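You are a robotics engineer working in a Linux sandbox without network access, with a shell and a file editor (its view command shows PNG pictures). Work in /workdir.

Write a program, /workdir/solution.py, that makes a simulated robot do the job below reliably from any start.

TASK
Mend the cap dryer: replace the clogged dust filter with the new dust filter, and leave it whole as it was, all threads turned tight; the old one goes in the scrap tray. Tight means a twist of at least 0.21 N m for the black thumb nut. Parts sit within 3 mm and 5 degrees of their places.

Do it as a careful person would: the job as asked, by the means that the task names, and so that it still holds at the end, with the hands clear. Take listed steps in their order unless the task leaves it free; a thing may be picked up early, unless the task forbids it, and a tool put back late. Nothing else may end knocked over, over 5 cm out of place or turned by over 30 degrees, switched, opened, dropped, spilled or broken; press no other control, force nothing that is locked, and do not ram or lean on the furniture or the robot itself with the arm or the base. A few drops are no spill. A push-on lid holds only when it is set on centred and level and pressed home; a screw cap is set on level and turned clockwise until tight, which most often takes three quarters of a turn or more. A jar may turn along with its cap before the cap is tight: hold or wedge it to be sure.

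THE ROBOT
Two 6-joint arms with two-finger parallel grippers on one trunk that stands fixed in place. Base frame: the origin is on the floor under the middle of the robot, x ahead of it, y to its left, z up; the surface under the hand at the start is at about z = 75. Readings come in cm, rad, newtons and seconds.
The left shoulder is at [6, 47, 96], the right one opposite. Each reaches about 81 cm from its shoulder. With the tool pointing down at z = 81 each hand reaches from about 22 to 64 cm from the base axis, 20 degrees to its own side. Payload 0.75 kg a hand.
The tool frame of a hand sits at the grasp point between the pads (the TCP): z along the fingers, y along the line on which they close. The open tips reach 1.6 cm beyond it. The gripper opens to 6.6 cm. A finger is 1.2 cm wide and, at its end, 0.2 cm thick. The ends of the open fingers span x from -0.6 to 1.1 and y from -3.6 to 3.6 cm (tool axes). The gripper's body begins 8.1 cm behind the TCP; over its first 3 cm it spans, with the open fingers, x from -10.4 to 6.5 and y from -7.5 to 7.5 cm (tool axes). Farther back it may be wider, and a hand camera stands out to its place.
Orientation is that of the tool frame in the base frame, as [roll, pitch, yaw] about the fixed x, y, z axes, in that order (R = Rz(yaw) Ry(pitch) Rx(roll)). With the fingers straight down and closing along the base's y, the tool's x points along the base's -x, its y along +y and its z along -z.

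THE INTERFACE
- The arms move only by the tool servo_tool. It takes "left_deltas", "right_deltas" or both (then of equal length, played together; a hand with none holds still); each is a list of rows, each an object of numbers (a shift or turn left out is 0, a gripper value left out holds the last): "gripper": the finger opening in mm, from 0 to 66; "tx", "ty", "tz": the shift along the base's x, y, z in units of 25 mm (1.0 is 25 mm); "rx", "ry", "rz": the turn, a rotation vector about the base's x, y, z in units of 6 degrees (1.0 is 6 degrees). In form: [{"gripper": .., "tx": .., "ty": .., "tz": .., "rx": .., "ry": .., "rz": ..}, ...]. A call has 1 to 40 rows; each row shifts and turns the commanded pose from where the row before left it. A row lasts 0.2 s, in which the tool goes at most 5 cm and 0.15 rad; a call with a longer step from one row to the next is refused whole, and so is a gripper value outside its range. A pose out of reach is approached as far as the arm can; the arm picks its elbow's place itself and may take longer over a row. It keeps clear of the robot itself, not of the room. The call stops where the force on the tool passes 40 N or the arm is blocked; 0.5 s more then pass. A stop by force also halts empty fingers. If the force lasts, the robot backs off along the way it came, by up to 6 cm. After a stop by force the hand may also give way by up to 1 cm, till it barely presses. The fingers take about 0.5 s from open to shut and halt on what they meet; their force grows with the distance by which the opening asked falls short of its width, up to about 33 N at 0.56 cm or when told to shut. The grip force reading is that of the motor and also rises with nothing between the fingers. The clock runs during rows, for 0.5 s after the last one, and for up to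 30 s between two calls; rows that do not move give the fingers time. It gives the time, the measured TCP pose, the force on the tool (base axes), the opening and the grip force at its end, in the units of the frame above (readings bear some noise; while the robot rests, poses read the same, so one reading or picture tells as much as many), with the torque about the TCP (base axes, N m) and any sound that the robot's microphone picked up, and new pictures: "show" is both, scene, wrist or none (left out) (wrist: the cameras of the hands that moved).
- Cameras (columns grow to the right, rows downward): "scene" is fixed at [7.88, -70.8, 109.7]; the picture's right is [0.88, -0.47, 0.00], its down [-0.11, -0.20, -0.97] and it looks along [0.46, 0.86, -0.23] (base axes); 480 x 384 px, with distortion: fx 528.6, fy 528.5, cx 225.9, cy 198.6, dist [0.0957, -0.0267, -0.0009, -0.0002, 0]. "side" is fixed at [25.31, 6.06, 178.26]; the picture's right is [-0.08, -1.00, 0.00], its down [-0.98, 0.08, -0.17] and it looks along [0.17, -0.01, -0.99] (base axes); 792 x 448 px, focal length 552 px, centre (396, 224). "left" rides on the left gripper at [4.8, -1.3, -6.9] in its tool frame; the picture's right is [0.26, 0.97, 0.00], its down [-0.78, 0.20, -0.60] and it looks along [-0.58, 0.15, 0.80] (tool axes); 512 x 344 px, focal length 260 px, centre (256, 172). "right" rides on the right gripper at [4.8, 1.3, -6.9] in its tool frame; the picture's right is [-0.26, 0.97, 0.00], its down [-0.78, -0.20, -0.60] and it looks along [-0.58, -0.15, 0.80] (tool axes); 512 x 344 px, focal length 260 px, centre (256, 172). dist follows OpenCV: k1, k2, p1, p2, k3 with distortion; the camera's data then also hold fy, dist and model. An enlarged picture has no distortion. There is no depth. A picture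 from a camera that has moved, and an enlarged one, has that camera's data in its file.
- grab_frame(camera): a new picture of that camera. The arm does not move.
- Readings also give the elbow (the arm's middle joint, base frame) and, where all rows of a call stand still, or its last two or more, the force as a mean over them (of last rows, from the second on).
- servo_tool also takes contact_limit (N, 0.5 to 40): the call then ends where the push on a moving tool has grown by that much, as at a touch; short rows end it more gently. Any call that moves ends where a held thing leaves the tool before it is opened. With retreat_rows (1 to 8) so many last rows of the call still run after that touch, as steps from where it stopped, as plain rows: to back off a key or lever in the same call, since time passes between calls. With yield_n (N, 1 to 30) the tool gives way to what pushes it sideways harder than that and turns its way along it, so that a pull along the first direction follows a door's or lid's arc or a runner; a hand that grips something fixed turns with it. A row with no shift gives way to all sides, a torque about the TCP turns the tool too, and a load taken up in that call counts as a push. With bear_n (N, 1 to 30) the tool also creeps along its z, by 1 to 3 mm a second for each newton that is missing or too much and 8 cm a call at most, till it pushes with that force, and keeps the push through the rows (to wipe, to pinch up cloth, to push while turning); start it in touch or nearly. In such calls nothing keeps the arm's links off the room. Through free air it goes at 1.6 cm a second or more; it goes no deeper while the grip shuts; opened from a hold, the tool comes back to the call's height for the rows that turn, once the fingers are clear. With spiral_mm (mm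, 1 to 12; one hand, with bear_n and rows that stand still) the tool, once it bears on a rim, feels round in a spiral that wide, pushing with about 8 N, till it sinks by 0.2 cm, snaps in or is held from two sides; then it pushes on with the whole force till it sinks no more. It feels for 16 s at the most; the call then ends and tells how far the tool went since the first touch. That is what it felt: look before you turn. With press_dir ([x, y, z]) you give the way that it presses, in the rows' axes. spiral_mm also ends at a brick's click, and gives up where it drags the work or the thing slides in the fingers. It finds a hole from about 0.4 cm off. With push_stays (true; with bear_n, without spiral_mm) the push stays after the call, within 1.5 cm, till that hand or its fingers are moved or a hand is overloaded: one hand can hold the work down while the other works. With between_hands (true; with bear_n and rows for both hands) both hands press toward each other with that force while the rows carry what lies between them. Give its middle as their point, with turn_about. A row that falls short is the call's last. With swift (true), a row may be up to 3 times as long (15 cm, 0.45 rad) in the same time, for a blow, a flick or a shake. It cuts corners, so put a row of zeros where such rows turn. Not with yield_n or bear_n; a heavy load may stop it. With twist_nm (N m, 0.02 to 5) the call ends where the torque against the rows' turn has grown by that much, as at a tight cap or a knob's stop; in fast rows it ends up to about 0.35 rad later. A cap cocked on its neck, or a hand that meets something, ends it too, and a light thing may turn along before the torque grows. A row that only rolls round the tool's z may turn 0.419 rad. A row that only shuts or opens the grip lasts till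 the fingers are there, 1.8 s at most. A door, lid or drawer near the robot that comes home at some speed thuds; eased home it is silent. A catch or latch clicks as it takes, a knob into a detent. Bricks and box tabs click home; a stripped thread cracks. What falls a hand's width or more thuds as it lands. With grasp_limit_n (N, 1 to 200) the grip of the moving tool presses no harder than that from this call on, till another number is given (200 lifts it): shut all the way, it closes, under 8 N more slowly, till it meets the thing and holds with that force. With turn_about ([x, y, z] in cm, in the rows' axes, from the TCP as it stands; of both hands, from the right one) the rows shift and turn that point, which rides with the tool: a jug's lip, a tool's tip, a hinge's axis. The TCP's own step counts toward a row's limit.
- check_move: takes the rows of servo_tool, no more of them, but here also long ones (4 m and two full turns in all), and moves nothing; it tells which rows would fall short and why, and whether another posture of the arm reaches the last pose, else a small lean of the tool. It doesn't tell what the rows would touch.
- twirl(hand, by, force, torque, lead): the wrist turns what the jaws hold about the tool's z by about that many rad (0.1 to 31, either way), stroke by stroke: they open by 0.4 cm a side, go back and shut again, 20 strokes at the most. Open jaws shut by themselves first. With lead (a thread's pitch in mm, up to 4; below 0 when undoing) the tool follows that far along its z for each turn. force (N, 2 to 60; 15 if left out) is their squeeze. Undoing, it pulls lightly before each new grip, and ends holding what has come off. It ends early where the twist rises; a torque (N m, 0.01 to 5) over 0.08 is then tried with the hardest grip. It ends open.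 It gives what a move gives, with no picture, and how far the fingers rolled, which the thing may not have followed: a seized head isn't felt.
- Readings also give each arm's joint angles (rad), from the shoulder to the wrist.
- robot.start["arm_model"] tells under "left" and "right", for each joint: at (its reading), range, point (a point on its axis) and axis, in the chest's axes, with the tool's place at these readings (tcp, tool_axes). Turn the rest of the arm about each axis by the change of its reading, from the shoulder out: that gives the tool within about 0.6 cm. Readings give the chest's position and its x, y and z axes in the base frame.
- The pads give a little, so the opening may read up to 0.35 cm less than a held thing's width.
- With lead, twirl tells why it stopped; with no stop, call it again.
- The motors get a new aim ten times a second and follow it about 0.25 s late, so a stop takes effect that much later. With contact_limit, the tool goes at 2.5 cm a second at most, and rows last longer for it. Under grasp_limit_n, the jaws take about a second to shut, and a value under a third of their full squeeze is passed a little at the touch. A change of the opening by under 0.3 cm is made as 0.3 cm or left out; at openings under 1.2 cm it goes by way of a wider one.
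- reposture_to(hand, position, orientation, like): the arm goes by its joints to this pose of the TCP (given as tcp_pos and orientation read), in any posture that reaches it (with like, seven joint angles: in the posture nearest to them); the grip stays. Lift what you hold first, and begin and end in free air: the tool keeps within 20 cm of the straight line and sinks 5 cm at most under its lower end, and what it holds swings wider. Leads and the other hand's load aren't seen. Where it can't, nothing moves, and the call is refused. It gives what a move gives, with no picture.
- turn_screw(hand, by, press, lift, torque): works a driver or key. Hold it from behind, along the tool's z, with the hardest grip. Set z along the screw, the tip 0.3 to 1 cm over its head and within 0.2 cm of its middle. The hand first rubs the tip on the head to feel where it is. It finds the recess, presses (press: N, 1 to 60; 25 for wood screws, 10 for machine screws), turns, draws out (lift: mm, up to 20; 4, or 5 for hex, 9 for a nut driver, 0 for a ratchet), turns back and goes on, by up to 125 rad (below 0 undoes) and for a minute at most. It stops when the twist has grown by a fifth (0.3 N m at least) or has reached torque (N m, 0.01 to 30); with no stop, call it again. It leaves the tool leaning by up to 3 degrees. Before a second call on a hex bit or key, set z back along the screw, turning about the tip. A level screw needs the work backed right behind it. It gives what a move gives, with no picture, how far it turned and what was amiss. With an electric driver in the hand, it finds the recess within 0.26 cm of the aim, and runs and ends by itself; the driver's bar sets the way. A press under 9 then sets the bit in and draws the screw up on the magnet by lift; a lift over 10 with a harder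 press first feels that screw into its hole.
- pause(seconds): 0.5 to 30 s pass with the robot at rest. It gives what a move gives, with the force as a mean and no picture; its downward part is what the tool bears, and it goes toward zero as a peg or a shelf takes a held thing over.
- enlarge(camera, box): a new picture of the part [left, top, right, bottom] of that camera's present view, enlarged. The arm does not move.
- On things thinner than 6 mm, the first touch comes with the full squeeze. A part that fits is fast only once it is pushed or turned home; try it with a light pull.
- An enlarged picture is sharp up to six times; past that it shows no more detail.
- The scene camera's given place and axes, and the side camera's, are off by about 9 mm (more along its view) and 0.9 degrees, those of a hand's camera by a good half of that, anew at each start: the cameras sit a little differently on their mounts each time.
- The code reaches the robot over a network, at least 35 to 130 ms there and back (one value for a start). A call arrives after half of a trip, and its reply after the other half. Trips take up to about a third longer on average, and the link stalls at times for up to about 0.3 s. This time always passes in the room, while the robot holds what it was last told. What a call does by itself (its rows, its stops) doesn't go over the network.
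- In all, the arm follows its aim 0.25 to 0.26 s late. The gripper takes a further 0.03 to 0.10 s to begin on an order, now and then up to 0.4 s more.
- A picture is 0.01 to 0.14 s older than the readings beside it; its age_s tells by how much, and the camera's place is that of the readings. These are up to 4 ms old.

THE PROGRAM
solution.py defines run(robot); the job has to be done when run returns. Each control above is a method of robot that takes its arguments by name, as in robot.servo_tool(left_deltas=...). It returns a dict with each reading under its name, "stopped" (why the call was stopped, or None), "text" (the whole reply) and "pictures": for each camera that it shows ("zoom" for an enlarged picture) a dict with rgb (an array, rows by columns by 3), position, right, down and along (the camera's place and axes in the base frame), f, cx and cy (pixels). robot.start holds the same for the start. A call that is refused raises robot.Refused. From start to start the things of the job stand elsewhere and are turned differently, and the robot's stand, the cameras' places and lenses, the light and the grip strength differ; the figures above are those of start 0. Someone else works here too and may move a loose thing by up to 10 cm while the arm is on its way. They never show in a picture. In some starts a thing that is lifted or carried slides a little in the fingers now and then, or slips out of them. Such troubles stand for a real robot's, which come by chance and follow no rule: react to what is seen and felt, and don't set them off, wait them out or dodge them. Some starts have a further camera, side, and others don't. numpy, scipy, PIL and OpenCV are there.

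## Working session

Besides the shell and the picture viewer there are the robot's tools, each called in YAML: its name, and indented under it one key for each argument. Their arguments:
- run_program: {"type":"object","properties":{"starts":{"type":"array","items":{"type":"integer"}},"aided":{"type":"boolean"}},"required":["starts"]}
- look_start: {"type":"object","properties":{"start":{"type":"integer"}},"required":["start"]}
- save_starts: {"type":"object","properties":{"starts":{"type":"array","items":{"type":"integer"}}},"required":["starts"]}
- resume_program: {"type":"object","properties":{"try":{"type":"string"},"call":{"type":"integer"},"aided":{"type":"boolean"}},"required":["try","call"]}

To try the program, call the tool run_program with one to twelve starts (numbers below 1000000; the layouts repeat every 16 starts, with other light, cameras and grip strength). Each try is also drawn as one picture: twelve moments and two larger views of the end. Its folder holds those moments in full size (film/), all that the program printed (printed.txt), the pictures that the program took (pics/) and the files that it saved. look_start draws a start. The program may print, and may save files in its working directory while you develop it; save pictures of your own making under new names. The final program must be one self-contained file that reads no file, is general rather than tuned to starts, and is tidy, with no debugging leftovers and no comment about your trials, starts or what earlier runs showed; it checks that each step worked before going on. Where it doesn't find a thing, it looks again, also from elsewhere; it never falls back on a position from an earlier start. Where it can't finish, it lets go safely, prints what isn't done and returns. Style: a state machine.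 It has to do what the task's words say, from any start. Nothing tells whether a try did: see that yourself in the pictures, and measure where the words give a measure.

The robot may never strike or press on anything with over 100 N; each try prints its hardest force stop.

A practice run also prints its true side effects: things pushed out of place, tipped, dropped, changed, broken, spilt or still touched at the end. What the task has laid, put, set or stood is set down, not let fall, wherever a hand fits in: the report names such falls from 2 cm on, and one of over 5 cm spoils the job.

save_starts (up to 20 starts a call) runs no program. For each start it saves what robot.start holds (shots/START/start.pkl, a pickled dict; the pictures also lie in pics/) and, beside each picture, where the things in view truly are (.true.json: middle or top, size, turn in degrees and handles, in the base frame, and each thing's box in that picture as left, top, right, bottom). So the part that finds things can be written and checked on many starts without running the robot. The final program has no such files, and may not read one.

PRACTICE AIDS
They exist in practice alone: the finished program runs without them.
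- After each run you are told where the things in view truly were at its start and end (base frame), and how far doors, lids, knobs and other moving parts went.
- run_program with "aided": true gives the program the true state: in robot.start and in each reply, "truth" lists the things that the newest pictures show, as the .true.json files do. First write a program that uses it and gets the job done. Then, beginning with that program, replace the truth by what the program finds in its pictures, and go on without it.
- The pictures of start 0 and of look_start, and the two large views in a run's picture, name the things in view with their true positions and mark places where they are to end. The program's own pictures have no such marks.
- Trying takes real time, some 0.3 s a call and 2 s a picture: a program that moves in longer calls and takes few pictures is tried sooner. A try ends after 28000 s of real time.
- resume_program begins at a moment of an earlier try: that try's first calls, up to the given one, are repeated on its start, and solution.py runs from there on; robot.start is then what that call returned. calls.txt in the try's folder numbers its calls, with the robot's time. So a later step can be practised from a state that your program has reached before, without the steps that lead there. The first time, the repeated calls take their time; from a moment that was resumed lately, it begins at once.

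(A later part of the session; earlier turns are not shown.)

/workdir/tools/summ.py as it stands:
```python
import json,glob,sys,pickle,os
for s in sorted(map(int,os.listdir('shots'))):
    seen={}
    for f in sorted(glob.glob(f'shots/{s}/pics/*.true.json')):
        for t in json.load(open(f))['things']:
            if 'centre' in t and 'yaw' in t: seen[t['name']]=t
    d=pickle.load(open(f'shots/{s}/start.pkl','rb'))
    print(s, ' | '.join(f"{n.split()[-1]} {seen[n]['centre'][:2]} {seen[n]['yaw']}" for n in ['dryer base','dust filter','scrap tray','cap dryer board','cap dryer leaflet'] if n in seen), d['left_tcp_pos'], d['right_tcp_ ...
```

```bash
cd /workdir && cat src/c_vision.py src/d_hand.py src/e_chain.py
```

```text
# ---------------------------------------------------------------- pictures, and fitting solids to their edges


class View:
    """One picture; camera is the pose (right, down, along) it is believed to be taken from."""

    def __init__(self, picture, camera=None, screens=()):
        self.rgb = picture["rgb"]
        self.f, self.centre = float(picture["f"]), np.array([picture["cx"], picture["cy"]], float)
        self.size = np.array(self.rgb.shape[1::-1], float)
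        if camera is None:
            camera = pose(picture["position"], np.array([picture[k] for k in ("right", "down", "along")]).T)
        self.camera, self.screens = camera, list(screens)
        root = np.sqrt(self.rgb.astype(np.float32) + 4)
        r, g, b = cv2.split(root)
        light = (r + g + b) / 3
        self.tones = cv2.merge([cv2.GaussianBlur(light, (0, 0), 0.7),
                                cv2.GaussianBlur(10 * (r - b) / light, (0, 0), 1.2),
                                cv2.GaussianBlur(6 * (r + b - 2 * g) / light, (0, 0), 1.2)])

    @property
    def eye(self):
        return self.camera[:3, 3]

    def project(self, points):
        local = (np.asarray(points, float) - self.eye) @ self.camera[:3, :3]
        depth = np.maximum(local[..., 2:], 0.05)
        return self.f * local[..., :2] / depth + self.centre, depth[..., 0]

    def rays(self, pixels):
        pixels = np.asarray(pixels, float)
        local = np.concatenate([(pixels - self.centre) / self.f, np.ones(pixels.shape[:-1] + (1,))], axis=-1)
        return local @ self.camera[:3, :3].T

    def on_level(self, pixels, z):
        rays = self.rays(pixels)
        return self.eye + rays * ((z - self.eye[2]) / np.minimum(rays[..., 2:], -1e-3))

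    def inside(self, pixels, margin=2.0):
        return ((pixels > margin) & (pixels < self.size - margin)).all(axis=-1)

    def sample(self, pixels, image=None):
        grid = (np.asarray(pixels) - 0.5).astype(np.float32)
        return cv2.remap(self.tones if image is None else image, grid, None, cv2.INTER_LINEAR,
                         borderMode=cv2.BORDER_REPLICATE)

    def normals(self, rows):
        """Pixels of edge samples, and the edges' outward normals in the picture."""
        pixels = self.project(rows[:, :3])[0]
        along = unit(self.project(rows[:, :3] + 0.01 * rows[:, 3:6])[0] - pixels)
        across = np.c_[-along[:, 1], along[:, 0]]
        outward = self.project(rows[:, :3] + 0.01 * rows[:, 6:9])[0] - pixels
        return pixels, across * np.where((outward * across).sum(axis=1) < 0, -1, 1)[:, None]

    def profiles(self, pixels, normals, reach):
        """Offsets across the edges, and the change of the three tones there."""
        offsets = np.arange(-math.ceil(reach) - 1.5, math.ceil(reach) + 1.6, 0.5)
        line = pixels[:, None] + offsets[None, :, None] * normals[:, None]
        along = np.c_[-normals[:, 1], normals[:, 0]][:, None]
        tones = sum(self.sample(line + k * along) for k in (-1.5, 0, 1.5)) / 3
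        return offsets[2:-2], tones[:, 4:] - tones[:, :-4]


def visible_outline(view, solids, T, others=(), spacing=5.0):
    """Edge samples of the solids at T that the view shows, in the outer frame."""
    eye = apply(inv(T), view.eye)
    step = spacing * max(norm(eye), 8.0) / view.f
    rows = stack([solid.outline(eye, step) for solid in solids])
    rows = np.c_[apply(T, rows[:, :3]), rows[:, 3:6] @ T[:3, :3].T, rows[:, 6:] @ T[:3, :3].T]
    pixels, depth = view.project(rows[:, :3])
    rows = rows[view.inside(pixels, 3.0) & (depth > 2.0)]
    rows = rows[~hidden([(solids, T)], view.eye, rows[:, :3], -0.04)]
    return rows[~hidden(list(others) + view.screens, view.eye, rows[:, :3], 0.1)]


def nearest_edges(view, pixels, normals, reach, polarity=0):
    """For each sample the offset of the likeliest edge within reach, and that edge's clarity (0 to 1)."""
    offsets, change = view.profiles(pixels, normals, reach)
    strength = np.maximum(polarity * change[..., 0], 0) if polarity else np.linalg.norm(change, axis=-1)
    before, here, after = strength[:, :-2], strength[:, 1:-1], strength[:, 2:]
    clarity = here ** 2 / (here ** 2 + 0.45 ** 2)
    merit = np.where((here >= before) & (here > after), clarity, 0) * np.exp(-(offsets[1:-1] / reach) ** 2)
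    k, best = np.arange(len(pixels)), merit.argmax(axis=1)
    a, b, c = before[k, best], here[k, best], after[k, best]
    found = offsets[1:-1][best] + 0.25 * np.clip((a - c) / np.minimum(a - 2 * b + c, -1e-6), -2, 2)
    return found, np.where((merit[k, best] > 0) & (b > 0.2), clarity[k, best], 0.0)


def pixel_gradients(view, points, normals):
    """How each pixel moves along its normal as its point moves."""
    pixels, depth = view.project(points)
    local = np.c_[view.f * normals, -((pixels - view.centre) * normals).sum(axis=1)] / depth[:, None]
    return local @ view.camera[:3, :3].T


class Fit:
    """A fitted pose, with the share and number of edge samples that agree, and what they tell of its twist."""

    def __init__(self, T, share, count, information):
        self.T, self.share, self.count, self.information = T, share, count, information


def fit_edges(views, solids, start, prior, spread, others=(), reaches=(8, 5, 3, 2, 2), noise=1.0):
    """Fit the solids' pose to the views' edges; spread is the covariance of its twist about prior."""
    T, weight = start, np.linalg.inv(spread)
    share, count, information = 0.0, 0, np.zeros((6, 6))
    for reach in reaches:
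        slopes, misses, clarity = [], [], []
        for view in views:
            rows = visible_outline(view, solids, T, others)
            if len(rows):
                pixels, normals = view.normals(rows)
                found, clear = nearest_edges(view, pixels, normals, reach)
                g = pixel_gradients(view, rows[:, :3], normals)
                slopes.append(np.c_[g, np.cross(rows[:, :3] - T[:3, 3], g)])
                misses.append(found)
                clarity.append(clear)
        if not slopes:
            return Fit(T, 0.0, 0, information)
        J, miss, clarity = np.vstack(slopes), np.concatenate(misses), np.concatenate(clarity)
        step, offset = np.zeros(6), twist_between(T, prior)
        for scale in (0.6, 0.4, 0.3, 0.25):
            w = clarity / (1 + ((miss - J @ step) / (scale * reach + 0.1)) ** 2) ** 2 / noise ** 2
            information = J.T @ (J * w[:, None])
            step = np.linalg.solve(information + weight, J.T @ (w * miss) + weight @ offset)
        T = nudged(T, step)
        agree = (np.abs(miss - J @ step) < 1.0) & (clarity > 0.2)
        share, count = float(agree.mean()), int(agree.sum())
    return Fit(T, share, count, information)


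def best_shifts(view, solids, T, reach, others=(), keep=3):
    """Shifts in pixels, up to reach, that lay the outline best on the picture's edges."""
    rows = visible_outline(view, solids, T, others, spacing=6.0)
    if len(rows) < 8:
        return [np.zeros(2)]
    pixels, normals = view.normals(rows)
    smooth = cv2.GaussianBlur(view.tones, (0, 0), 1.0)
    gx, gy = cv2.Sobel(smooth, -1, 1, 0) / 4, cv2.Sobel(smooth, -1, 0, 1) / 4
    xx, xy, yy = (gx * gx).sum(-1), (gx * gy).sum(-1), (gy * gy).sum(-1)
    field = np.dstack([xx - yy, 2 * xy]) / (xx + yy + 0.3 ** 2)[..., None]
    reach = int(reach)
    field = np.pad(field, ((reach, reach), (reach, reach), (0, 0)))
    score = np.zeros((2 * reach + 1, 2 * reach + 1), np.float32)
    for (u, v), (nx, ny) in zip(pixels.astype(int), normals):
        score += np.maximum(field[v:v + 2 * reach + 1, u:u + 2 * reach + 1] @ (nx * nx - ny * ny, 2 * nx * ny), 0)
    peaks = np.argwhere(score >= cv2.dilate(score, np.ones((7, 7), np.uint8)))
    peaks = peaks[np.argsort(-score[peaks[:, 0], peaks[:, 1]])[:keep]]
    return list((peaks[:, ::-1] - reach).astype(float))
# ---------------------------------------------------------------- the gripper as its own camera sees it

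TIP_FRAME = pose((0.27, 0.0, 1.5), rot((0, 0.062, 0)))   # between the finger tips, in the tool frame


def finger_edges(opening):
    """Samples of the three straight edges of each finger that stand against the background."""
    rows = []
    for s in (-1, 1):
        y = opening / 2
        inner, outer = np.array([-0.273, s * 0.089, -1]), np.array([0.273, s * 0.423, -1])
        near, far = np.array([0.497, s * (y + 0.222), 0]), np.array([-0.497, s * y, 0])
        rows += [line_samples((-0.42, s * y, 0), (0.42, s * y, 0), (0, -0.3 * s, 1), 0.1),
                 line_samples(far + 0.15 * inner, far + 3.3 * inner, (-1, -0.3 * s, 0), 0.15),
                 line_samples(near + 0.15 * outer, near + 3.3 * outer, (1, 0.5 * s, 0), 0.15)]
    rows = stack(rows)
    R = TIP_FRAME[:3, :3]
    return np.c_[apply(TIP_FRAME, rows[:, :3]), rows[:, 3:6] @ R.T, rows[:, 6:] @ R.T]


def finger_solids(opening):
    solids = []
    for s in (-1, 1):
        y = opening / 2
        solids.append(Convex([(0, 0, 1, 0), (0, 0, -1, 5.2), (1, 0, 0.273, 0.5), (-1, 0, 0.273, 0.5),
                              (0, -s, -0.089, -y), (0, s, 0.423, y + 0.23)]))
        solids.append(Convex([(0, 0, 1, -4.9), (0, 0, -1, 9), (1, 0, 0, 2.6), (-1, 0, 0, 2.4),
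                              (1, 0, 1, -3.1), (0, -s, 0, -y - 0.4), (0, s, 0, y + 2.4)]))
    return solids


def fit_mount(shots, nominal):
    """The camera's pose in the tool frame from (picture, opening) pairs, and the share of edges that agree."""
    views = [(View(picture, nominal), finger_edges(opening)) for picture, opening in shots]
    axis = np.arange(-1.44, 1.45, 0.12)
    shifts = np.stack(np.meshgrid(axis, axis, axis), axis=-1).reshape(-1, 3)
    score = -0.02 * (shifts ** 2).sum(axis=1)
    for view, rows in views:
        rows, light = rows[::2], np.ascontiguousarray(np.log(view.tones[..., 0]))
        normals = view.normals(rows)[1]
        pixels = view.project(rows[None, :, :3] - shifts[:, None])[0]
        contrast = view.sample(pixels + 3 * normals, light) - view.sample(pixels - 3 * normals, light)
        score += np.clip(contrast, -0.3, 0.3).mean(axis=1)
    mount = nudged(nominal, np.r_[shifts[score.argmax()], 0, 0, 0])
    weight, share = np.diag(1 / np.array([0.5] * 3 + [0.006] * 3) ** 2), 0.0
    for reach in (8, 5, 3, 2, 2):
        slopes, misses, clarity = [], [], []
        for view, rows in views:
            view.camera = mount
            rows = rows[view.inside(view.project(rows[:, :3])[0])]
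            pixels, normals = view.normals(rows)
            found, clear = nearest_edges(view, pixels, normals, reach, polarity=1)
            g = -pixel_gradients(view, rows[:, :3], normals)
            slopes.append(np.c_[g, np.cross(rows[:, :3] - view.eye, g)])
            misses.append(found)
            clarity.append(clear)
        J, miss, clarity = np.vstack(slopes), np.concatenate(misses), np.concatenate(clarity)
        step = np.zeros(6)
        for scale in (0.6, 0.4, 0.25):
            w = clarity / (1 + ((miss - J @ step) / (scale * reach)) ** 2) ** 2
            step = np.linalg.solve(J.T @ (J * w[:, None]) + weight,
                                   J.T @ (w * miss) + weight @ twist_between(mount, nominal))
        mount = nudged(mount, step)
        share = float(((np.abs(miss - J @ step) < 1.0) & (clarity > 0.2)).mean())
    return mount, share


def nominal_mount(side):
    s = 1 if side == "left" else -1
    along = unit(np.array([-0.577, s * 0.153, 0.802]))
    right = unit(np.cross(along, UP)) * 1.0
    return pose((4.77, -s * 1.26, -7.0), np.c_[right, np.cross(along, right), along])
# ---------------------------------------------------------------- arm kinematics

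MOVING = [0, 1, 3, 4, 5, 6]   # the entries of a seven-angle reading that are joints


class Chain:
    def __init__(self, model, chest):
        self.home = np.array(model["at"], float)[MOVING]
        self.limits = np.array(model["range"], float)[MOVING]
        self.points = apply(chest, np.array(model["point"], float)[MOVING])
        self.axes = unit(np.array(model["axis"], float)[MOVING] @ chest[:3, :3].T)
        self.tool = chest @ pose(model["tcp"], Rotation.from_matrix(np.array(model["tool_axes"]).T).as_matrix())
        self.shoulder = self.points[1]

    def forward(self, q):
        """The tool's pose, its Jacobian and the joints' places."""
        R, t, points, axes = np.eye(3), np.zeros(3), [], []
        for point, axis, angle in zip(self.points, self.axes, q - self.home):
            points.append(R @ point + t)
            axes.append(R @ axis)
            R = R @ rot(axis * angle)
            t = points[-1] - R @ point
        T, points, axes = pose(t, R) @ self.tool, np.array(points), np.array(axes)
        return T, np.vstack([np.cross(axes, T[:3, 3] - points).T, axes.T]), points

    def solve(self, T, q):
        """Joint angles near q that reach T, or None."""
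        q, scale = np.array(q, float), np.array([1, 1, 1, 20, 20, 20.0])
        for _ in range(30):
            now, J, _ = self.forward(q)
            miss = twist_between(now, T) * scale
            if norm(miss) < 0.003:
                return q
            J = J * scale[:, None]
            step = J.T @ np.linalg.solve(J @ J.T + 0.05 * np.eye(6), miss)
            q += step * min(1.0, 0.5 / np.abs(step).max())
        return None
```

```bash
cd /workdir && cat src/f_arm.py src/g_belief.py
```

```text
# ---------------------------------------------------------------- one arm

FRICTION_BAND = np.array([0.002, 0.013, 0.003, 0.002, 0.002, 0.002])   # how far each joint trails its command


def tool_at(point, heading, lean=0.0):
    """The tool with its finger tips about point. Its camera lies towards heading, and it leans that way."""
    c, s = math.cos(heading), math.sin(heading)
    R = np.array([[c, s, 0], [s, -c, 0], [0, 0, -1.0]]) @ rot((0, -lean, 0))
    return pose(np.asarray(point, float) - R @ TIP_FRAME[:3, 3], R)


def row_of(twist, opening=None):
    row = dict(zip(("tx", "ty", "tz", "rx", "ry", "rz"), map(float, np.r_[twist[:3] / 2.5, np.degrees(twist[3:]) / 6])))
    if opening is not None:
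        row["gripper"] = float(np.clip(10 * opening, 0, 66))
    return row


class Arm:
    """Moves the tool to true poses: the readings are corrected by the estimated joint offsets."""

    def __init__(self, robot, side):
        self.robot, self.side = robot, side
        chest = pose(robot.start["chest position"], np.array(robot.start["chest axes"], float).T)
        self.chain = Chain(robot.start["arm_model"][side], chest)
        self.mount = nominal_mount(side)
        self.offsets = np.zeros(6)
        self.slack = np.zeros(6)
        self.travel = np.zeros(6)
        self.q = self.chain.home
        self.load = None
        self.take_readings(robot.start)

    def take_readings(self, reply):
        def read(name):
            return np.array(reply[self.side + "_" + name], float)

        self.reading = pose(read("tcp_pos"), Rotation.from_euler("xyz", read("orientation")).as_matrix())
        q = read("joint angles")[MOVING]
        T, self.jacobian, _ = self.chain.forward(q)
        q = q + np.clip(np.linalg.lstsq(self.jacobian, twist_between(T, self.reading), rcond=1e-4)[0], -0.005, 0.005)
        self.travel += np.abs(q - self.q)
        self.q, self.opening, self.force = q, float(read("gripper_width")), read("contact_force")
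        self.moment, self.squeeze = read("moment"), float(read("finger_force"))

    @property
    def T(self):
        return self.chain.forward(self.q + self.offsets)[0]

    @property
    def tips(self):
        return apply(self.T, TIP_FRAME[:3, 3])

    def call(self, name, **arguments):
        reply = getattr(self.robot, name)(**arguments)
        self.take_readings(reply)
        return reply

    def play(self, twists, opening=None, pressing=False, **options):
        """Run rows, and keep track of how far each joint's command lies beyond the joint."""
        openings = opening if isinstance(opening, list) else [opening] * len(twists)
        for k in range(0, len(twists), 40):
            part, before, command = twists[k:k + 40], self.q, self.reading
            rows = [row_of(twist, gap) for twist, gap in zip(part, openings[k:])]
            reply = self.call("servo_tool", **{self.side + "_deltas": rows}, **options)
            if reply["stopped"]:
                self.slack = np.zeros(6)
                break
            for twist in part:
                command = nudged(command, twist)
            moved = self.q - before
            slack = self.slack + np.linalg.lstsq(self.jacobian, twist_between(self.reading, command), rcond=1e-4)[0]
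            slack = slack if pressing else np.clip(slack, -FRICTION_BAND, FRICTION_BAND)
            self.slack = np.where(np.abs(moved) > 0.03, np.sign(moved) * FRICTION_BAND, slack)
        return reply

    def joints_for(self, T):
        """True joint angles that reach T within the joints' ranges, or None."""
        away = T[:2, 3] - self.chain.shoulder[:2]
        turn = np.sign(self.chain.axes[0, 2]) * math.atan2(away[1], away[0])
        roll = np.sign(self.chain.axes[5, 2]) * wrap(yaw_of(T) - math.atan2(-away[1], -away[0]))
        q = self.chain.solve(T, [turn, 0.3, 1.3, 0.0, 1.4, roll])
        if q is None:
            return None
        q[5] = wrap(q[5])
        inside = (q > self.chain.limits[:, 0] + 0.06) & (q < self.chain.limits[:, 1] - 0.06)
        return q if inside.all() else None

    def path(self, q_goal, speed):
        """Poses from here to the joint angles q_goal; the wrist goes straight."""
        q0 = self.q + self.offsets
        (A, _, a), (B, _, b) = self.chain.forward(q0), self.chain.forward(q_goal)
        turn = np.abs(q_goal - q0)[3:].max() + abs(q_goal[0] - q0[0])
        n = max(1, math.ceil(max(norm(B[:3, 3] - A[:3, 3]) / speed, turn / 0.12 if turn > 1.2 else
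                                 norm(twist_between(A, B)[3:]) / 0.11)))
        poses = [A]
        for share in np.arange(1, n + 1) / n:
            T, _, joints = self.chain.forward(q0 + share * (q_goal - q0))
            poses.append(pose(a[4] + share * (b[4] - a[4]) + T[:3, 3] - joints[4], T[:3, :3]))
        return poses

    def move(self, T, speed=3.0, opening=None, urge=1.0, **options):
        """One move to the true pose T, allowing for the joints' friction."""
        q_goal = self.chain.solve(T, self.q + self.offsets) if norm(twist_between(self.T, T)[3:]) < 0.3 else None
        q_goal = self.joints_for(T) if q_goal is None else q_goal
        if q_goal is None:
            raise Trouble("a pose is out of the %s arm's reach" % self.side)
        step = q_goal - self.offsets - self.q
        wanted = urge * np.clip(step / 0.003, -1, 1) * FRICTION_BAND
        A, B = self.chain.forward(self.q + self.slack)[0], self.chain.forward(self.q + step + wanted)[0]
        poses = self.path(q_goal, speed)
        first, last = twist_between(poses[0], A), twist_between(poses[-1], B)
        poses = [nudged(P, first + (last - first) * k / (len(poses) - 1)) for k, P in enumerate(poses)]
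        return self.play([twist_between(P, Q) for P, Q in zip(poses, poses[1:])], opening, **options)

    def miss(self, T):
        return twist_between(self.T, T)

    def settle(self, T, within=0.08, tries=6, speed=3.0, opening=None, **options):
        """Move to T until the tool is within that distance of it."""
        reply = None
        for _ in range(tries):
            reply = self.move(T, speed, opening, **options)
            miss = self.miss(T)
            if reply["stopped"] or (norm(miss[:3]) < within and norm(miss[3:]) < 0.008 + 0.05 * within):
                break
        return reply

    def grip(self, opening, force=None, rows=1):
        options = {} if force is None else {"grasp_limit_n": force}
        return self.play([np.zeros(6)] * rows, opening, **options)

    def view_of(self, picture):
        T = self.T
        return View(picture, T @ self.mount, [(finger_solids(self.opening), T @ TIP_FRAME)])

    def look(self):
        self.play([np.zeros(6)])
        return self.view_of(self.robot.grab_frame(camera=self.side)["pictures"][self.side])

    def look_closer(self, view, point, radius):
        """An enlarged picture of the ball of that radius about point."""
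        pixel, depth = view.project(point)
        half = np.clip(view.f * radius / depth, view.size[1] / 12, view.size[1] / 2) * view.size / view.size[1]
        middle = np.clip(pixel, half, view.size - half)
        box = [int(round(v)) for v in np.r_[middle - half, middle + half]]
        return self.view_of(self.robot.enlarge(camera=self.side, box=box)["pictures"]["zoom"])

    def calibrate(self):
        """Find how the camera sits, from the fingers at two openings."""
        shots = []
        for opening in (3.0, 6.6):
            self.grip(opening)
            self.play([np.zeros(6)])
            shots.append((self.robot.grab_frame(camera=self.side)["pictures"][self.side], self.opening))
        self.mount, share = fit_mount(shots, nominal_mount(self.side))
        return share


class Trouble(Exception):
    """A step that can't go on as it is."""
# ---------------------------------------------------------------- what is believed of the dryer's place and the arms' offsets


class Belief:
    """A Kalman filter over both arms' joint offsets and the dryer's x, y, z and yaw."""

    def __init__(self, arms):
        self.arms, self.dryer = arms, None
        self.P = np.diag(np.array([0.015, 0.02, 0.02, 0.02, 0.04, 0.03] * 2 + [1.5, 1.5, 0.3, 0.1]) ** 2)

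    def block(self, arm):
        k = 6 * self.arms.index(arm)
        return slice(k, k + 6)

    def loosen(self, shift, turn):
        self.P[12:, 12:] += np.diag([shift ** 2, shift ** 2, 0, turn ** 2])

    def slopes(self, arm, point):
        """How a thing at point seems to shift and turn as the arm's offsets change."""
        block = self.block(arm)
        self.P[block, block] += np.diag(np.minimum(0.005 * arm.travel, 0.004) ** 2)
        arm.travel = np.zeros(6)
        carry = np.eye(6)
        carry[:3, 3:] = -skew(point - arm.T[:3, 3])
        H = np.zeros((6, 16))
        H[:, block] = -carry @ arm.jacobian
        return H

    def sight(self, arm, views, solids, others=(), search=0, least=0.45):
        """Fit the dryer in the views and take that in. Gives the fit, or None where it doesn't agree."""
        H = self.slopes(arm, self.dryer[:3, 3])
        H[[0, 1, 2, 5], [12, 13, 14, 15]] = 1
        S = H @ self.P @ H.T + np.diag([0.02] * 3 + [0.001] * 3) ** 2
        fit = find_pose(views, solids, self.dryer, S, others, search)
        if fit.share < least or fit.count < 25:
            return None
        change = self.P @ H.T @ np.linalg.solve(S, twist_between(self.dryer, fit.T))
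        gain = fit.information @ np.linalg.inv(S @ fit.information + np.eye(6))
        self.P -= self.P @ H.T @ gain @ H @ self.P
        self.P = (self.P + self.P.T) / 2
        for each in self.arms:
            each.offsets = each.offsets + change[self.block(each)]
        self.dryer = nudged(self.dryer, np.r_[change[12:15], 0, 0, change[15]])
        for view in views:
            view.camera = arm.T @ arm.mount
            view.screens = [(view.screens[0][0], arm.T @ TIP_FRAME)]
        return fit


def find_pose(views, solids, prior, spread, others=(), search=0):
    """Fit the solids near prior; with search, also from the best shifts of up to so many pixels."""
    view, starts = views[0], [prior]
    if search:
        points = visible_outline(view, solids, prior, others)[:, :3]
        middle = points.mean(axis=0) if len(points) else prior[:3, 3]
        g = pixel_gradients(view, np.array([middle, middle]), np.eye(2))
        J = np.c_[g, np.cross(middle - prior[:3, 3], g)]
        gain = spread @ J.T @ np.linalg.inv(J @ spread @ J.T)
        starts += [nudged(prior, gain @ shift) for shift in best_shifts(view, solids, prior, search, others)]
    fits = [fit_edges(views[:1], solids, start, prior, spread, others) for start in starts]
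    best = max(fits, key=lambda fit: fit.count * fit.share)
    if len(views) > 1:
        best = fit_edges(views, solids, best.T, prior, spread, others, reaches=(6, 4, 3, 2))
    return best
```

```bash
cd /workdir && cat dev/load.py dev/rec.py dev/hdr.py dev/exp1.py dev/parfit.py solution.py
```

```text
import glob,sys,pickle
sys.path[:0]=['/workdir/dev','/workdir/tools']
for _f in sorted(glob.glob('/workdir/src/*.py')): exec(compile(open(_f).read(),_f,'exec'))
np.set_printoptions(precision=2, suppress=True, linewidth=170)
from mont import mont
def bright(rgb,g=1.4): return np.ascontiguousarray(np.clip(255*(rgb[...,::-1]/255.)**(1/g),0,255).astype(np.uint8))
def dots(im,U,col=(0,255,0),s=1,r=14):
    for q in U: cv2.circle(im,tuple(np.int32((q*s-.5)*16)),r,col,-1,cv2.LINE_AA,4)
class Rec:
    """robot wrapper that logs"""
    def __init__(s,robot):
        s.r=robot; s.start=robot.start; s.Refused=robot.Refused; s.log=[('start',{},robot.start)]; s.truth={}; s.take(robot.start); s.n=0
    def take(s,r):
        seen={}
        for t in r.get('truth',[]): seen.setdefault(t['name'],[]).append(t)
        s.truth.update(seen)
        if 't' in r: s.t=r['t']
    def __getattr__(s,name):
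        def f(**kw):
            r=getattr(s.r,name)(**kw); s.n+=1; s.log.append((name,kw,r)); s.take(r); return r
        return f
    def save(s): pickle.dump(s.log,open('log.pkl','wb'))
def show(name,view,things,g=1.5):
    im=bright(view.rgb,g); s=1.5; im=cv2.resize(im,None,fx=s,fy=s,interpolation=cv2.INTER_CUBIC)
    for k,(sol,T) in enumerate(things):
        rows=visible_outline(view,sol,T,things[:k]+things[k+1:],spacing=7)
        if len(rows): dots(im,view.project(rows[:,:3])[0],[(0,255,0),(0,0,255),(255,0,255),(0,255,255)][k%4],s,12)
    cv2.imwrite(name+'.png',im)
def keep_state(rec,arms,B,extra=None):
    st=dict(n=rec.n,arms=[{k:v for k,v in a.__dict__.items() if k not in('robot','load')} for a in arms],P=B.P,D=B.dryer,extra=extra)
    for a in st['arms']: a['chain']=dict(a['chain'].__dict__)
    pickle.dump(st,open(f'state.pkl','wb')); print('STATE at call',rec.n)
def load_state(rec,path):
    st=pickle.load(open(path,'rb')); arms=[]
    for d in st['arms']:
        a=Arm.__new__(Arm); a.__dict__.update(d); c=Chain.__new__(Chain); c.__dict__.update(d['chain']); a.chain=c; a.robot=rec; a.load=None; arms.append(a)
    B=Belief(arms); B.P=st['P']; B.dryer=st['D']; rec.n=st['n']
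    return arms,B,st['extra']
def wrap_run(body):
    def run(robot):
        sys.stdout=open('log.txt','w',buffering=1)
        rec=Rec(robot)
        try: body(rec)
        except Exception:
            import traceback; traceback.print_exc(file=sys.stdout)
        rec.save()
    return run
def fmt(e): return '%s %s'%(np.round(e[:3],2),np.round(np.degrees(e[3:]),1))
exec(open('/workdir/dev/load.py').read()); exec(open('/workdir/dev/rec.py').read())
BASE=[Box(10.5,5.75,0.25,5.5,0.7)]
HOOD=[Cylinder(4.2,5.5,12.5,drawn='tsb'),Cylinder(1.85,12.5,19,drawn='s'),Box(9.7,1.5,5.5,6.0,drawn='top')]
NUTS=[Cylinder(1.4,6.3,7.4,8.2),Cylinder(1.4,6.3,7.4,-8.2)]
CAGE=[Ring(7.7,13.9),Cylinder(1.0,19.3,21.2,drawn='fs')]
def heading(A,p): return math.atan2(*(A.chain.shoulder[:2]-np.asarray(p)[:2])[::-1])
def uv(h): return np.array([np.cos(h),np.sin(h),0])
def brief(r,h): return {k.replace(h+'_',''):v for k,v in r.items() if k not in('text','pictures','truth') and not k.startswith(('chest','left' if h=='right' else 'right')) and 'elbow' not in k}
def tr(rec,name,near=None):
    ts=rec.truth.get(name,[])
    if near is not None: ts=sorted(ts,key=lambda t:norm(np.array(t['centre'][:2])-near[:2]))[:1]
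    return [(t['centre'],t['yaw'],t['tilt']) for t in ts]
def snap(rec,name,cam='scene',box=None):
    r=rec.enlarge(camera=cam,box=box) if box else rec.grab_frame(camera=cam)
    cv2.imwrite(name+'.png',bright(r['pictures']['zoom' if box else cam]['rgb'],1.6))
exec(open('/workdir/dev/hdr.py').read())
def disc(h,inner): return [Cylinder(3.585,0,h),Ring(inner,h),Cylinder(1.1,h,h+1.3,drawn='ts'),Ring(0.44,h+1.3)]
GUARD,CHAR,DUST=disc(.4,3.25),disc(.7,3.36),disc(1.2,3.36)
STUDS=[Cylinder(.24,5.5,7.1,x,'s') for x in(8.2,-8.2)]
POST=[Cylinder(.37,5.5,11.3,0,'s')]
NUT=[Cylinder(1.385,.35,1.4),Ring(.33,1.4)]
HOOD0=[Cylinder(4.18,0,7,drawn='tsb'),Cylinder(1.79,7,13.5,drawn='st'),Ring(1.55,13.5),Box(9.7,1.5,0,.5,drawn='top'),Ring(.35,.5,8.2),Ring(.35,.5,-8.2)]
def held_spread(A,T,pivot=0.12):
    y=A.T[:3,1]; S=np.diag([.25]*3+[.02,.02,.06])**2
    g=np.r_[np.cross(y,T[:3,3]-A.tips),y]*pivot
    return S+np.outer(g,g)
def fit_held(A,v,sol,hold):
    P=A.T@hold; f=find_pose([v],sol,P,held_spread(A,P),search=12); return inv(A.T)@f.T,f
def lower(A,goal,height,z_to,verbose=True):
    """goal(z): tool pose; height(): present height"""
    step=0.22
    while height()>z_to:
        z=height(); r=A.move(goal(z-step),pressing=True)
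        if verbose: print('     step %.2f z %.2f'%(step,height()),fmt(A.miss(goal(height()))),A.force,r['stopped'] or '')
        if z-height()>0.08: step=0.22
        else:
            step+=0.11
            if step>0.5: return False
    return True
def align(A,goal,tol=0.04,tries=8):
    for i in range(tries):
        A.move(goal); m=A.miss(goal)
        if norm(m[:2])<tol and abs(m[2])<0.15: break
    return i+1,norm(m[:2])
def load_view(path):
    rgb,f,c,cam=pickle.load(open(path,'rb')); return View(dict(rgb=rgb,f=f,cx=c[0],cy=c[1]),cam)
def parfit(views,make,p0,sig,T=np.eye(4),free_cam=(0.15,0.006),reaches=(8,6,4,3,2,2),others=()):
    """make(p)-> solids; fits p and each view's camera"""
    names=list(p0); p=np.array([p0[k] for k in names],float); pr=p.copy(); n=len(p); dc=np.zeros((len(views),6))
    W=np.diag(1/np.r_[[sig.get(k,sig['*']) for k in names],np.tile([free_cam[0]]*3+[free_cam[1]]*3,len(views))]**2)
    for reach in reaches:
        Js,ms,cs=[],[],[]
        for vi,v in enumerate(views):
            eye=apply(inv(T),v.eye); step=5*max(norm(eye),8)/v.f
            sol=make(dict(zip(names,p)))
            rows=visible_outline(v,sol,T,others); px,nr=v.normals(rows); fo,cl=nearest_edges(v,px,nr,reach)
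            J=np.zeros((len(rows),len(W)))
            from scipy.spatial import cKDTree
            for k in range(n):
                q=p.copy(); q[k]+=0.004
                r2=stack([s.outline(eye,step) for s in make(dict(zip(names,q)))]); P2=apply(T,r2[:,:3])
                d,i=cKDTree(np.c_[P2,r2[:,6:]@T[:3,:3].T*3]).query(np.c_[rows[:,:3],rows[:,6:]*3])
                J[:,k]=np.where(d<0.02,((v.project(P2[i])[0]-px)*nr).sum(1)/0.004,0)
            g=-pixel_gradients(v,rows[:,:3],nr); J[:,n+6*vi:n+6*vi+6]=np.c_[g,np.cross(rows[:,:3]-v.eye,g)]
            Js.append(J);ms.append(fo);cs.append(cl)
        J,m,c=np.vstack(Js),np.concatenate(ms),np.concatenate(cs); st=np.zeros(len(W))
        for sc in (.6,.4,.3):
            w=c/(1+((m-J@st)/(sc*reach+.1))**2)**2; H=J.T@(J*w[:,None])+W
            st=np.linalg.solve(H,J.T@(w*m)+W@np.r_[pr-p,-dc.ravel()])
        p+=st[:n]
        for vi,v in enumerate(views): d=st[n+6*vi:n+6*vi+6]; dc[vi]+=d; v.camera=nudged(v.camera,d)
    sd=np.sqrt(np.diag(np.linalg.inv(H)))[:n]
    print(' '.join('%s=%.3f(%.0f)'%(k,a,1000*s) for k,a,s in zip(names,p,sd)),'share %.2f'%((np.abs(m-J@st)<1)&(c>.2)).mean())
    return dict(zip(names,p))
exec(open('/workdir/dev/exp1.py').read())
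def body(rec):
    arms,B,_=load_state(rec,'/workdir/runs/017_start4/state.pkl'); L,R=arms
    c=B.dryer[:3,3]; hd=heading(L,c); ln=0.17
    def G(z,p=None): return tool_at(apply(B.dryer,(0,0,z)) if p is None else (p[0],p[1],c[2]+z),hd,ln)
    def D(z,dx=0,dy=0): return B.dryer@pose((dx,dy,z))
    L.move(G(17),opening=3.6)
    def take(sol,z0,h,others):
        L.move(G(z0+h+4)); v=L.look(); f=B.sight(L,[v],BASE+STUDS,others+[(sol,D(z0))]); L.move(G(z0+h+1)); align(L,G(z0+h+.45),0.08); L.grip(0,40); print('grip',L.opening)
        hold=inv(L.T)@D(z0); L.move(D(z0+.7)@inv(hold)); L.move(D(14.5)@inv(hold)); return hold
    hold=take(GUARD,10,.4,[(CHAR,D(8)),(DUST,D(5.5))])
    def trial(sol,hold,others,z0,dx,dy,tag):
        L.move(D(13.5)@inv(hold)); L.move(D(12.0)@inv(hold))
        v=L.look(); h0=hold; hold,f=fit_held(L,v,sol,hold); print(tag,'held %.2f'%f.share,fmt(twist_between(h0,hold)))
        f=B.sight(L,[v],BASE+STUDS,others+[(sol,L.T@hold)]); print('  dryer',f and (round(f.share,2),f.count),B.dryer[:3,3],np.degrees(yaw_of(B.dryer)).round(2))
        show(tag,v,[(BASE+STUDS,B.dryer),(sol,L.T@hold)]+others)
        goal=lambda z:D(z,dx,dy)@inv(hold); height=lambda:(inv(B.dryer)@L.T@hold)[2,3]
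        print('  align',align(L,goal(11.75)))
        ok=lower(L,goal,height,11.0); print('  RESULT',dx,dy,ok,(inv(B.dryer)@L.T@hold)[:3,3])
        return hold,ok
    oth=[(CHAR,D(8)),(DUST,D(5.5))]
    for k,(dx,dy) in enumerate([(0,0),(.1,0),(-.1,0),(0,.1),(0,-.1),(.2,0),(-.2,0),(0,.2),(0,-.2)]):
        hold,ok=trial(GUARD,hold,oth,10,dx,dy,f't{k}')
    def put(hold,p):
        T=upright(p[0],p[1],c[2],yaw_of(B.dryer)); L.move(D(14)@inv(hold)); L.move(T@pose((0,0,14))@inv(hold)); L.move(T@pose((0,0,.8))@inv(hold))
        print(lower(L,lambda z:T@pose((0,0,z))@inv(hold),lambda:(L.T@hold)[2,3]-c[2],-1)); L.move(L.T,urge=0); L.grip(3.6); L.move(T@pose((0,0,16))@inv(hold))
    put(hold,(24,24))
    L.move(G(17)); hold=take(CHAR,8,.7,oth[1:]); put(hold,(23,-2))
    L.move(G(17)); hold=take(DUST,5.5,1.2,[])
    L.move(D(15,-4,4)@inv(hold)); snap(rec,'s1','scene',[185,200,265,264]); L.move(D(15)@inv(hold))
    for k,(dx,dy) in enumerate([(0,0),(.15,0),(-.15,0),(0,0)]):
        hold,ok=trial(DUST,hold,[],5.5,dx,dy,f'u{k}')
    for z in (9,7,6): L.move(D(z)@inv(hold)); print(L.force,fmt(L.miss(D(z)@inv(hold))))
    lower(L,lambda z:D(z)@inv(hold),lambda:(inv(B.dryer)@L.T@hold)[2,3],4); L.move(L.T,urge=0); L.grip(3.6); L.move(G(17)); v=L.look(); show('e',v,[(BASE+STUDS+POST,B.dryer),(DUST,D(5.5))])
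    keep_state(rec,arms,B)
run=wrap_run(body)
```

```bash
cd /workdir && cat tools/mont.py && rm -f v/m.png && python3 tools/mont.py v/m.png 2 1.5 1.3 start0/pics/000_scene.png start0/pics/000_side.png start0/pics/000_left.png start0/pics/000_right.png && python3 tools/summ.py && ls shots/4 shots/4/pics && cat shots/4/pics/*scene.true.json | head -c 3500
```

```text
import sys,cv2,numpy as np,glob
def mont(files,out,cols=3,scale=1.0,gain=1.0,label=True):
    ims=[]
    for f in files:
        i=cv2.imread(f) if isinstance(f,str) else f
        i=np.clip(255*(i/255.)**(1/gain),0,255).astype(np.uint8)
        if scale!=1: i=cv2.resize(i,None,fx=scale,fy=scale,interpolation=cv2.INTER_CUBIC if scale>1 else cv2.INTER_AREA)
        if label and isinstance(f,str): cv2.putText(i,f.split('/')[-1][:-4],(3,12),0,0.45,(0,255,255),1)
        ims.append(i)
    h=max(i.shape[0] for i in ims);w=max(i.shape[1] for i in ims)
    rows=(len(ims)+cols-1)//cols
    o=np.zeros((rows*h,cols*w,3),np.uint8)
    for k,i in enumerate(ims): o[k//cols*h:k//cols*h+i.shape[0],k%cols*w:k%cols*w+i.shape[1]]=i
    cv2.imwrite(out,o)
if __name__=='__main__':
    mont(sys.argv[5:],sys.argv[1],int(sys.argv[2]),float(sys.argv[3]),float(sys.argv[4]))
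0 base [44.8, 5.8] -51.0 | filter [35.2, 32.6] 12.0 | tray [55.1, -19.8] -90.0 | board [45.0, 4.7] -90.0 [31.97, 14.97, 102.68] [32.81, -12.89, 105.73] [-0.0, 0.02, 96.0] ['scene', 'right', 'left', 'side'] [  7.88 -70.8  109.7 ] 260.2
1 base [45.5, 12.4] -84.0 | filter [31.6, 27.0] -139.0 | tray [50.3, -24.3] -90.0 | board [40.1, 0.1] -90.0 [36.0, 21.13, 104.68] [28.2, -6.22, 107.46] [-0.02, 0.0, 96.0] ['scene', 'right', 'left', 'side'] [   2.63 -104.79  129.11] 260.2
2 base [48.3, 7.7] -88.0 | filter [34.9, 30.7] 142.0 | tray [51.2, -14.7] -91.0 | board [41.5, 9.9] -91.0 [31.0, 16.89, 109.99] [33.29, -11.54, 102.42] [0.01, 0.01, 96.01] ['scene', 'right', 'left', 'side'] [-26.23  89.86 138.62] 260.2
3 base [36.7, -8.9] -98.0 | filter [36.0, 21.9] 78.0 | tray [53.5, -27.2] -89.0 | board [43.1, -2.8] -89.0 | leaflet [76.0, 1.5] -84.0 [34.86, 4.56, 99.32] [38.19, -35.6, 111.85] [0.0, -0.01, 96.01] ['scene', 'right', 'left', 'side'] [ -14.3  -104.7   127.75] 260.2
4 base [34.0, 10.4] -103.0 | filter [29.4, 32.5] 156.0 | tray [46.4, -11.9] -90.0 | board [36.6, 12.6] -90.0 | leaflet [70.8, 7.0] -91.0 [34.87, 22.92, 102.62] [28.53, -4.56, 106.78] [-0.01, 0.02, 95.97] ['scene', 'right', 'left', 'side'] [ 18.85  87.   114.36] 260.2
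5 base [39.2, 5.8] -134.0 | filter [36.9, 36.1] -165.0 | tray [49.7, -13.3] -90.0 | board [39.8, 11.2] -90.0 [30.53, 17.87, 109.13] [33.56, -10.69, 103.48] [0.01, 0.02, 96.02] ['scene', 'right', 'left', 'side'] [-25.55  43.01 118.35] 260.2
6 base [49.4, 9.4] -95.0 | filter [42.6, 28.6] 171.0 | tray [50.9, -20.0] -91.0 | board [41.4, 4.7] -91.0 | leaflet [76.5, 2.3] -93.0 [31.72, 15.54, 106.52] [34.49, -7.17, 99.37] [0.01, 0.0, 96.01] ['scene', 'right', 'left', 'side'] [  6.29  71.04 112.67] 260.2
7 base [36.8, 8.6] -94.0 | filter [35.6, 27.6] -3.0 | tray [53.6, -20.1] -90.0 | board [43.5, 4.4] -90.0 [39.41, 28.32, 103.36] [27.94, -7.29, 105.82] [0.03, -0.02, 96.0] ['scene', 'right', 'left', 'side'] [ 18.93   9.93 176.04] 260.2
8 base [31.6, 0.7] -90.0 | filter [32.5, 28.5] -135.0 | tray [46.9, -16.6] -91.0 | board [37.3, 8.1] -91.0 [26.46, 11.73, 108.23] [32.19, -14.36, 99.5] [0.01, -0.0, 96.01] ['scene', 'right', 'left', 'side'] [-24.24 -44.63 123.65] 260.2
9 base [39.5, 6.2] -127.0 | filter [32.3, 31.1] -166.0 | tray [53.6, -19.2] -88.0 | board [42.8, 5.0] -88.0 [36.78, 19.8, 102.7] [33.88, -9.74, 99.44] [-0.0, 0.0, 95.99] ['scene', 'right', 'left', 'side'] [ 19.41  79.28 127.7 ] 260.2
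10 base [43.3, 1.7] -44.0 | filter [37.1, 26.8] -113.0 | tray [54.2, -18.9] -91.0 | board [44.5, 5.7] -91.0 [33.15, 12.18, 105.23] [33.19, -11.87, 99.47] [0.01, -0.0, 95.99] ['scene', 'right', 'left', 'side'] [ 35.52  83.8  119.64] 260.2
11 base [52.2, 16.4] -113.0 | filter [37.3, 21.3] -90.0 | tray [54.7, -15.7] -159.0 | board [47.2, 1.3] -90.0 [34.36, 29.5, 103.74] [28.35, -5.02, 106.18] [0.01, 0.0, 95.99] ['scene', 'right', 'left', 'side'] [ 25.62  76.16 114.66] 260.2
12 base [36.1, 13.5] -128.0 | filter [33.2, 35.3] -88.0 | tray [46.5, -12.5] -90.0 | board [36.5, 12.0] -90.0 [34.64, 30.41, 107.64] [28.4, -4.7, 104.11] [-0.01, -0.0, 96.0] ['scene', 'right', 'left', 'side'] [ 11.91 121.77 118.51] 260.2
13 base [42.2, 27.9] -61.0 | filter [27.1, 30.6] -89.0 | tray [45.0, -6.3] -20.0 | board [37.4, 10.7] -89.0 [31.43, 48.35, 101.81] [28.73, 2.46, 99.27] [0.02, -0.0, 96.01] ['scene', 'right', 'left', 'side'] [-20.74 -42.46 108.4 ] 260.2
14 base [29.0, 3.3] -86.0 | filter [33.0, 20.8] -94.0 | tray [40.6, -16.9] 161.0 | board [36.0, 0.2] -90.0 [26.66, 11.17, 106.58] [27.75, -8.03, 107.54] [0.0, -0.01, 96.0] ['scene', 'right', 'left', 'side'] [-18.41 -54.34 122.38] 260.2
15 base [31.3, 5.1] -101.0 | filter [34.8, 32.2] 87.0 | tray [47.8, -17.4] -91.0 | board [38.2, 7.3] -91.0 | leaflet [70.8, 16.3] -85.0 [31.43, 16.17, 104.9] [32.68, -13.18, 99.51] [-0.0, -0.0, 96.0] ['scene', 'right', 'left', 'side'] [  0.45  79.   120.06] 260.2
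shots/4:
pics
start.pkl

shots/4/pics:
000_left.json
000_left.png
000_left.true.json
000_right.json
000_right.png
000_right.true.json
000_scene.json
000_scene.png
000_scene.true.json
000_side.json
000_side.png
000_side.true.json
{"time_s": 0.0, "things": [{"name": "dryer base", "centre": [34.0, 10.4, 81.5], "size": [21.0, 11.5, 11.5], "yaw": -103.0, "tilt": 0, "foot_top_z": [75.8, 87.3], "box": [169, 229, 279, 308]}, {"name": "dust filter", "centre": [29.4, 32.5, 77.0], "size": [7.2, 7.2, 2.5], "yaw": 156.0, "tilt": 0, "foot_top_z": [75.8, 78.3], "box": [199, 330, 254, 371]}, {"name": "air hood", "centre": [34.0, 10.4, 88.0], "size": [19.4, 8.4, 13.5], "yaw": -103.0, "tilt": 0, "foot_top_z": [81.3, 94.8], "box": [193, 184, 257, 270]}, {"name": "dome cage", "centre": [34.0, 10.4, 93.1], "size": [15.4, 15.4, 7.8], "yaw": -103.0, "tilt": 0, "foot_top_z": [89.2, 97.0], "box": [182, 157, 274, 219]}, {"name": "black thumb nut", "centre": [35.9, 18.4, 82.5], "size": [2.8, 2.8, 1.4], "yaw": -103.0, "tilt": 0, "foot_top_z": [81.8, 83.2], "box": [197, 250, 215, 265]}, {"name": "black thumb nut", "centre": [32.2, 2.4, 82.5], "size": [2.8, 2.8, 1.4], "yaw": -103.0, "tilt": 0, "foot_top_z": [81.8, 83.2]}, {"name": "dryer scrap", "top": [46.4, -11.9, 76.2], "size": [11.9, 11.9], "yaw": -90.0}, {"name": "cap dryer board", "centre": [36.6, 12.6, 75.4], "size": [64.0, 35.0, 0.8], "yaw": -90.0, "tilt": 0, "foot_top_z": [75.0, 75.8], "box": [-5, 219, 323, 405]}, {"name": "scrap tray", "centre": [46.4, -11.9, 77.0], "size": [12.5, 12.5, 2.5], "yaw": -90.0, "tilt": 0, "foot_top_z": [75.8, 78.3], "box": [160, 205, 204, 237]}, {"name": "cap dryer leaflet", "centre": [70.8, 7.0, 88.3], "size": [42.0, 19.3, 26.5], "yaw": -91.0, "tilt": 0, "foot_top_z": [75.0, 101.5], "box": [-31, 102, 137, 315]},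 {"name": "box lid", "centre": [51.3, 60.8, 85.0], "size": [23.3, 36.7, 1.5], "yaw": -88.0, "tilt": 0, "foot_top_z": [84.2, 85.8], "box": [-33, 342, 134, 406]}]}
```

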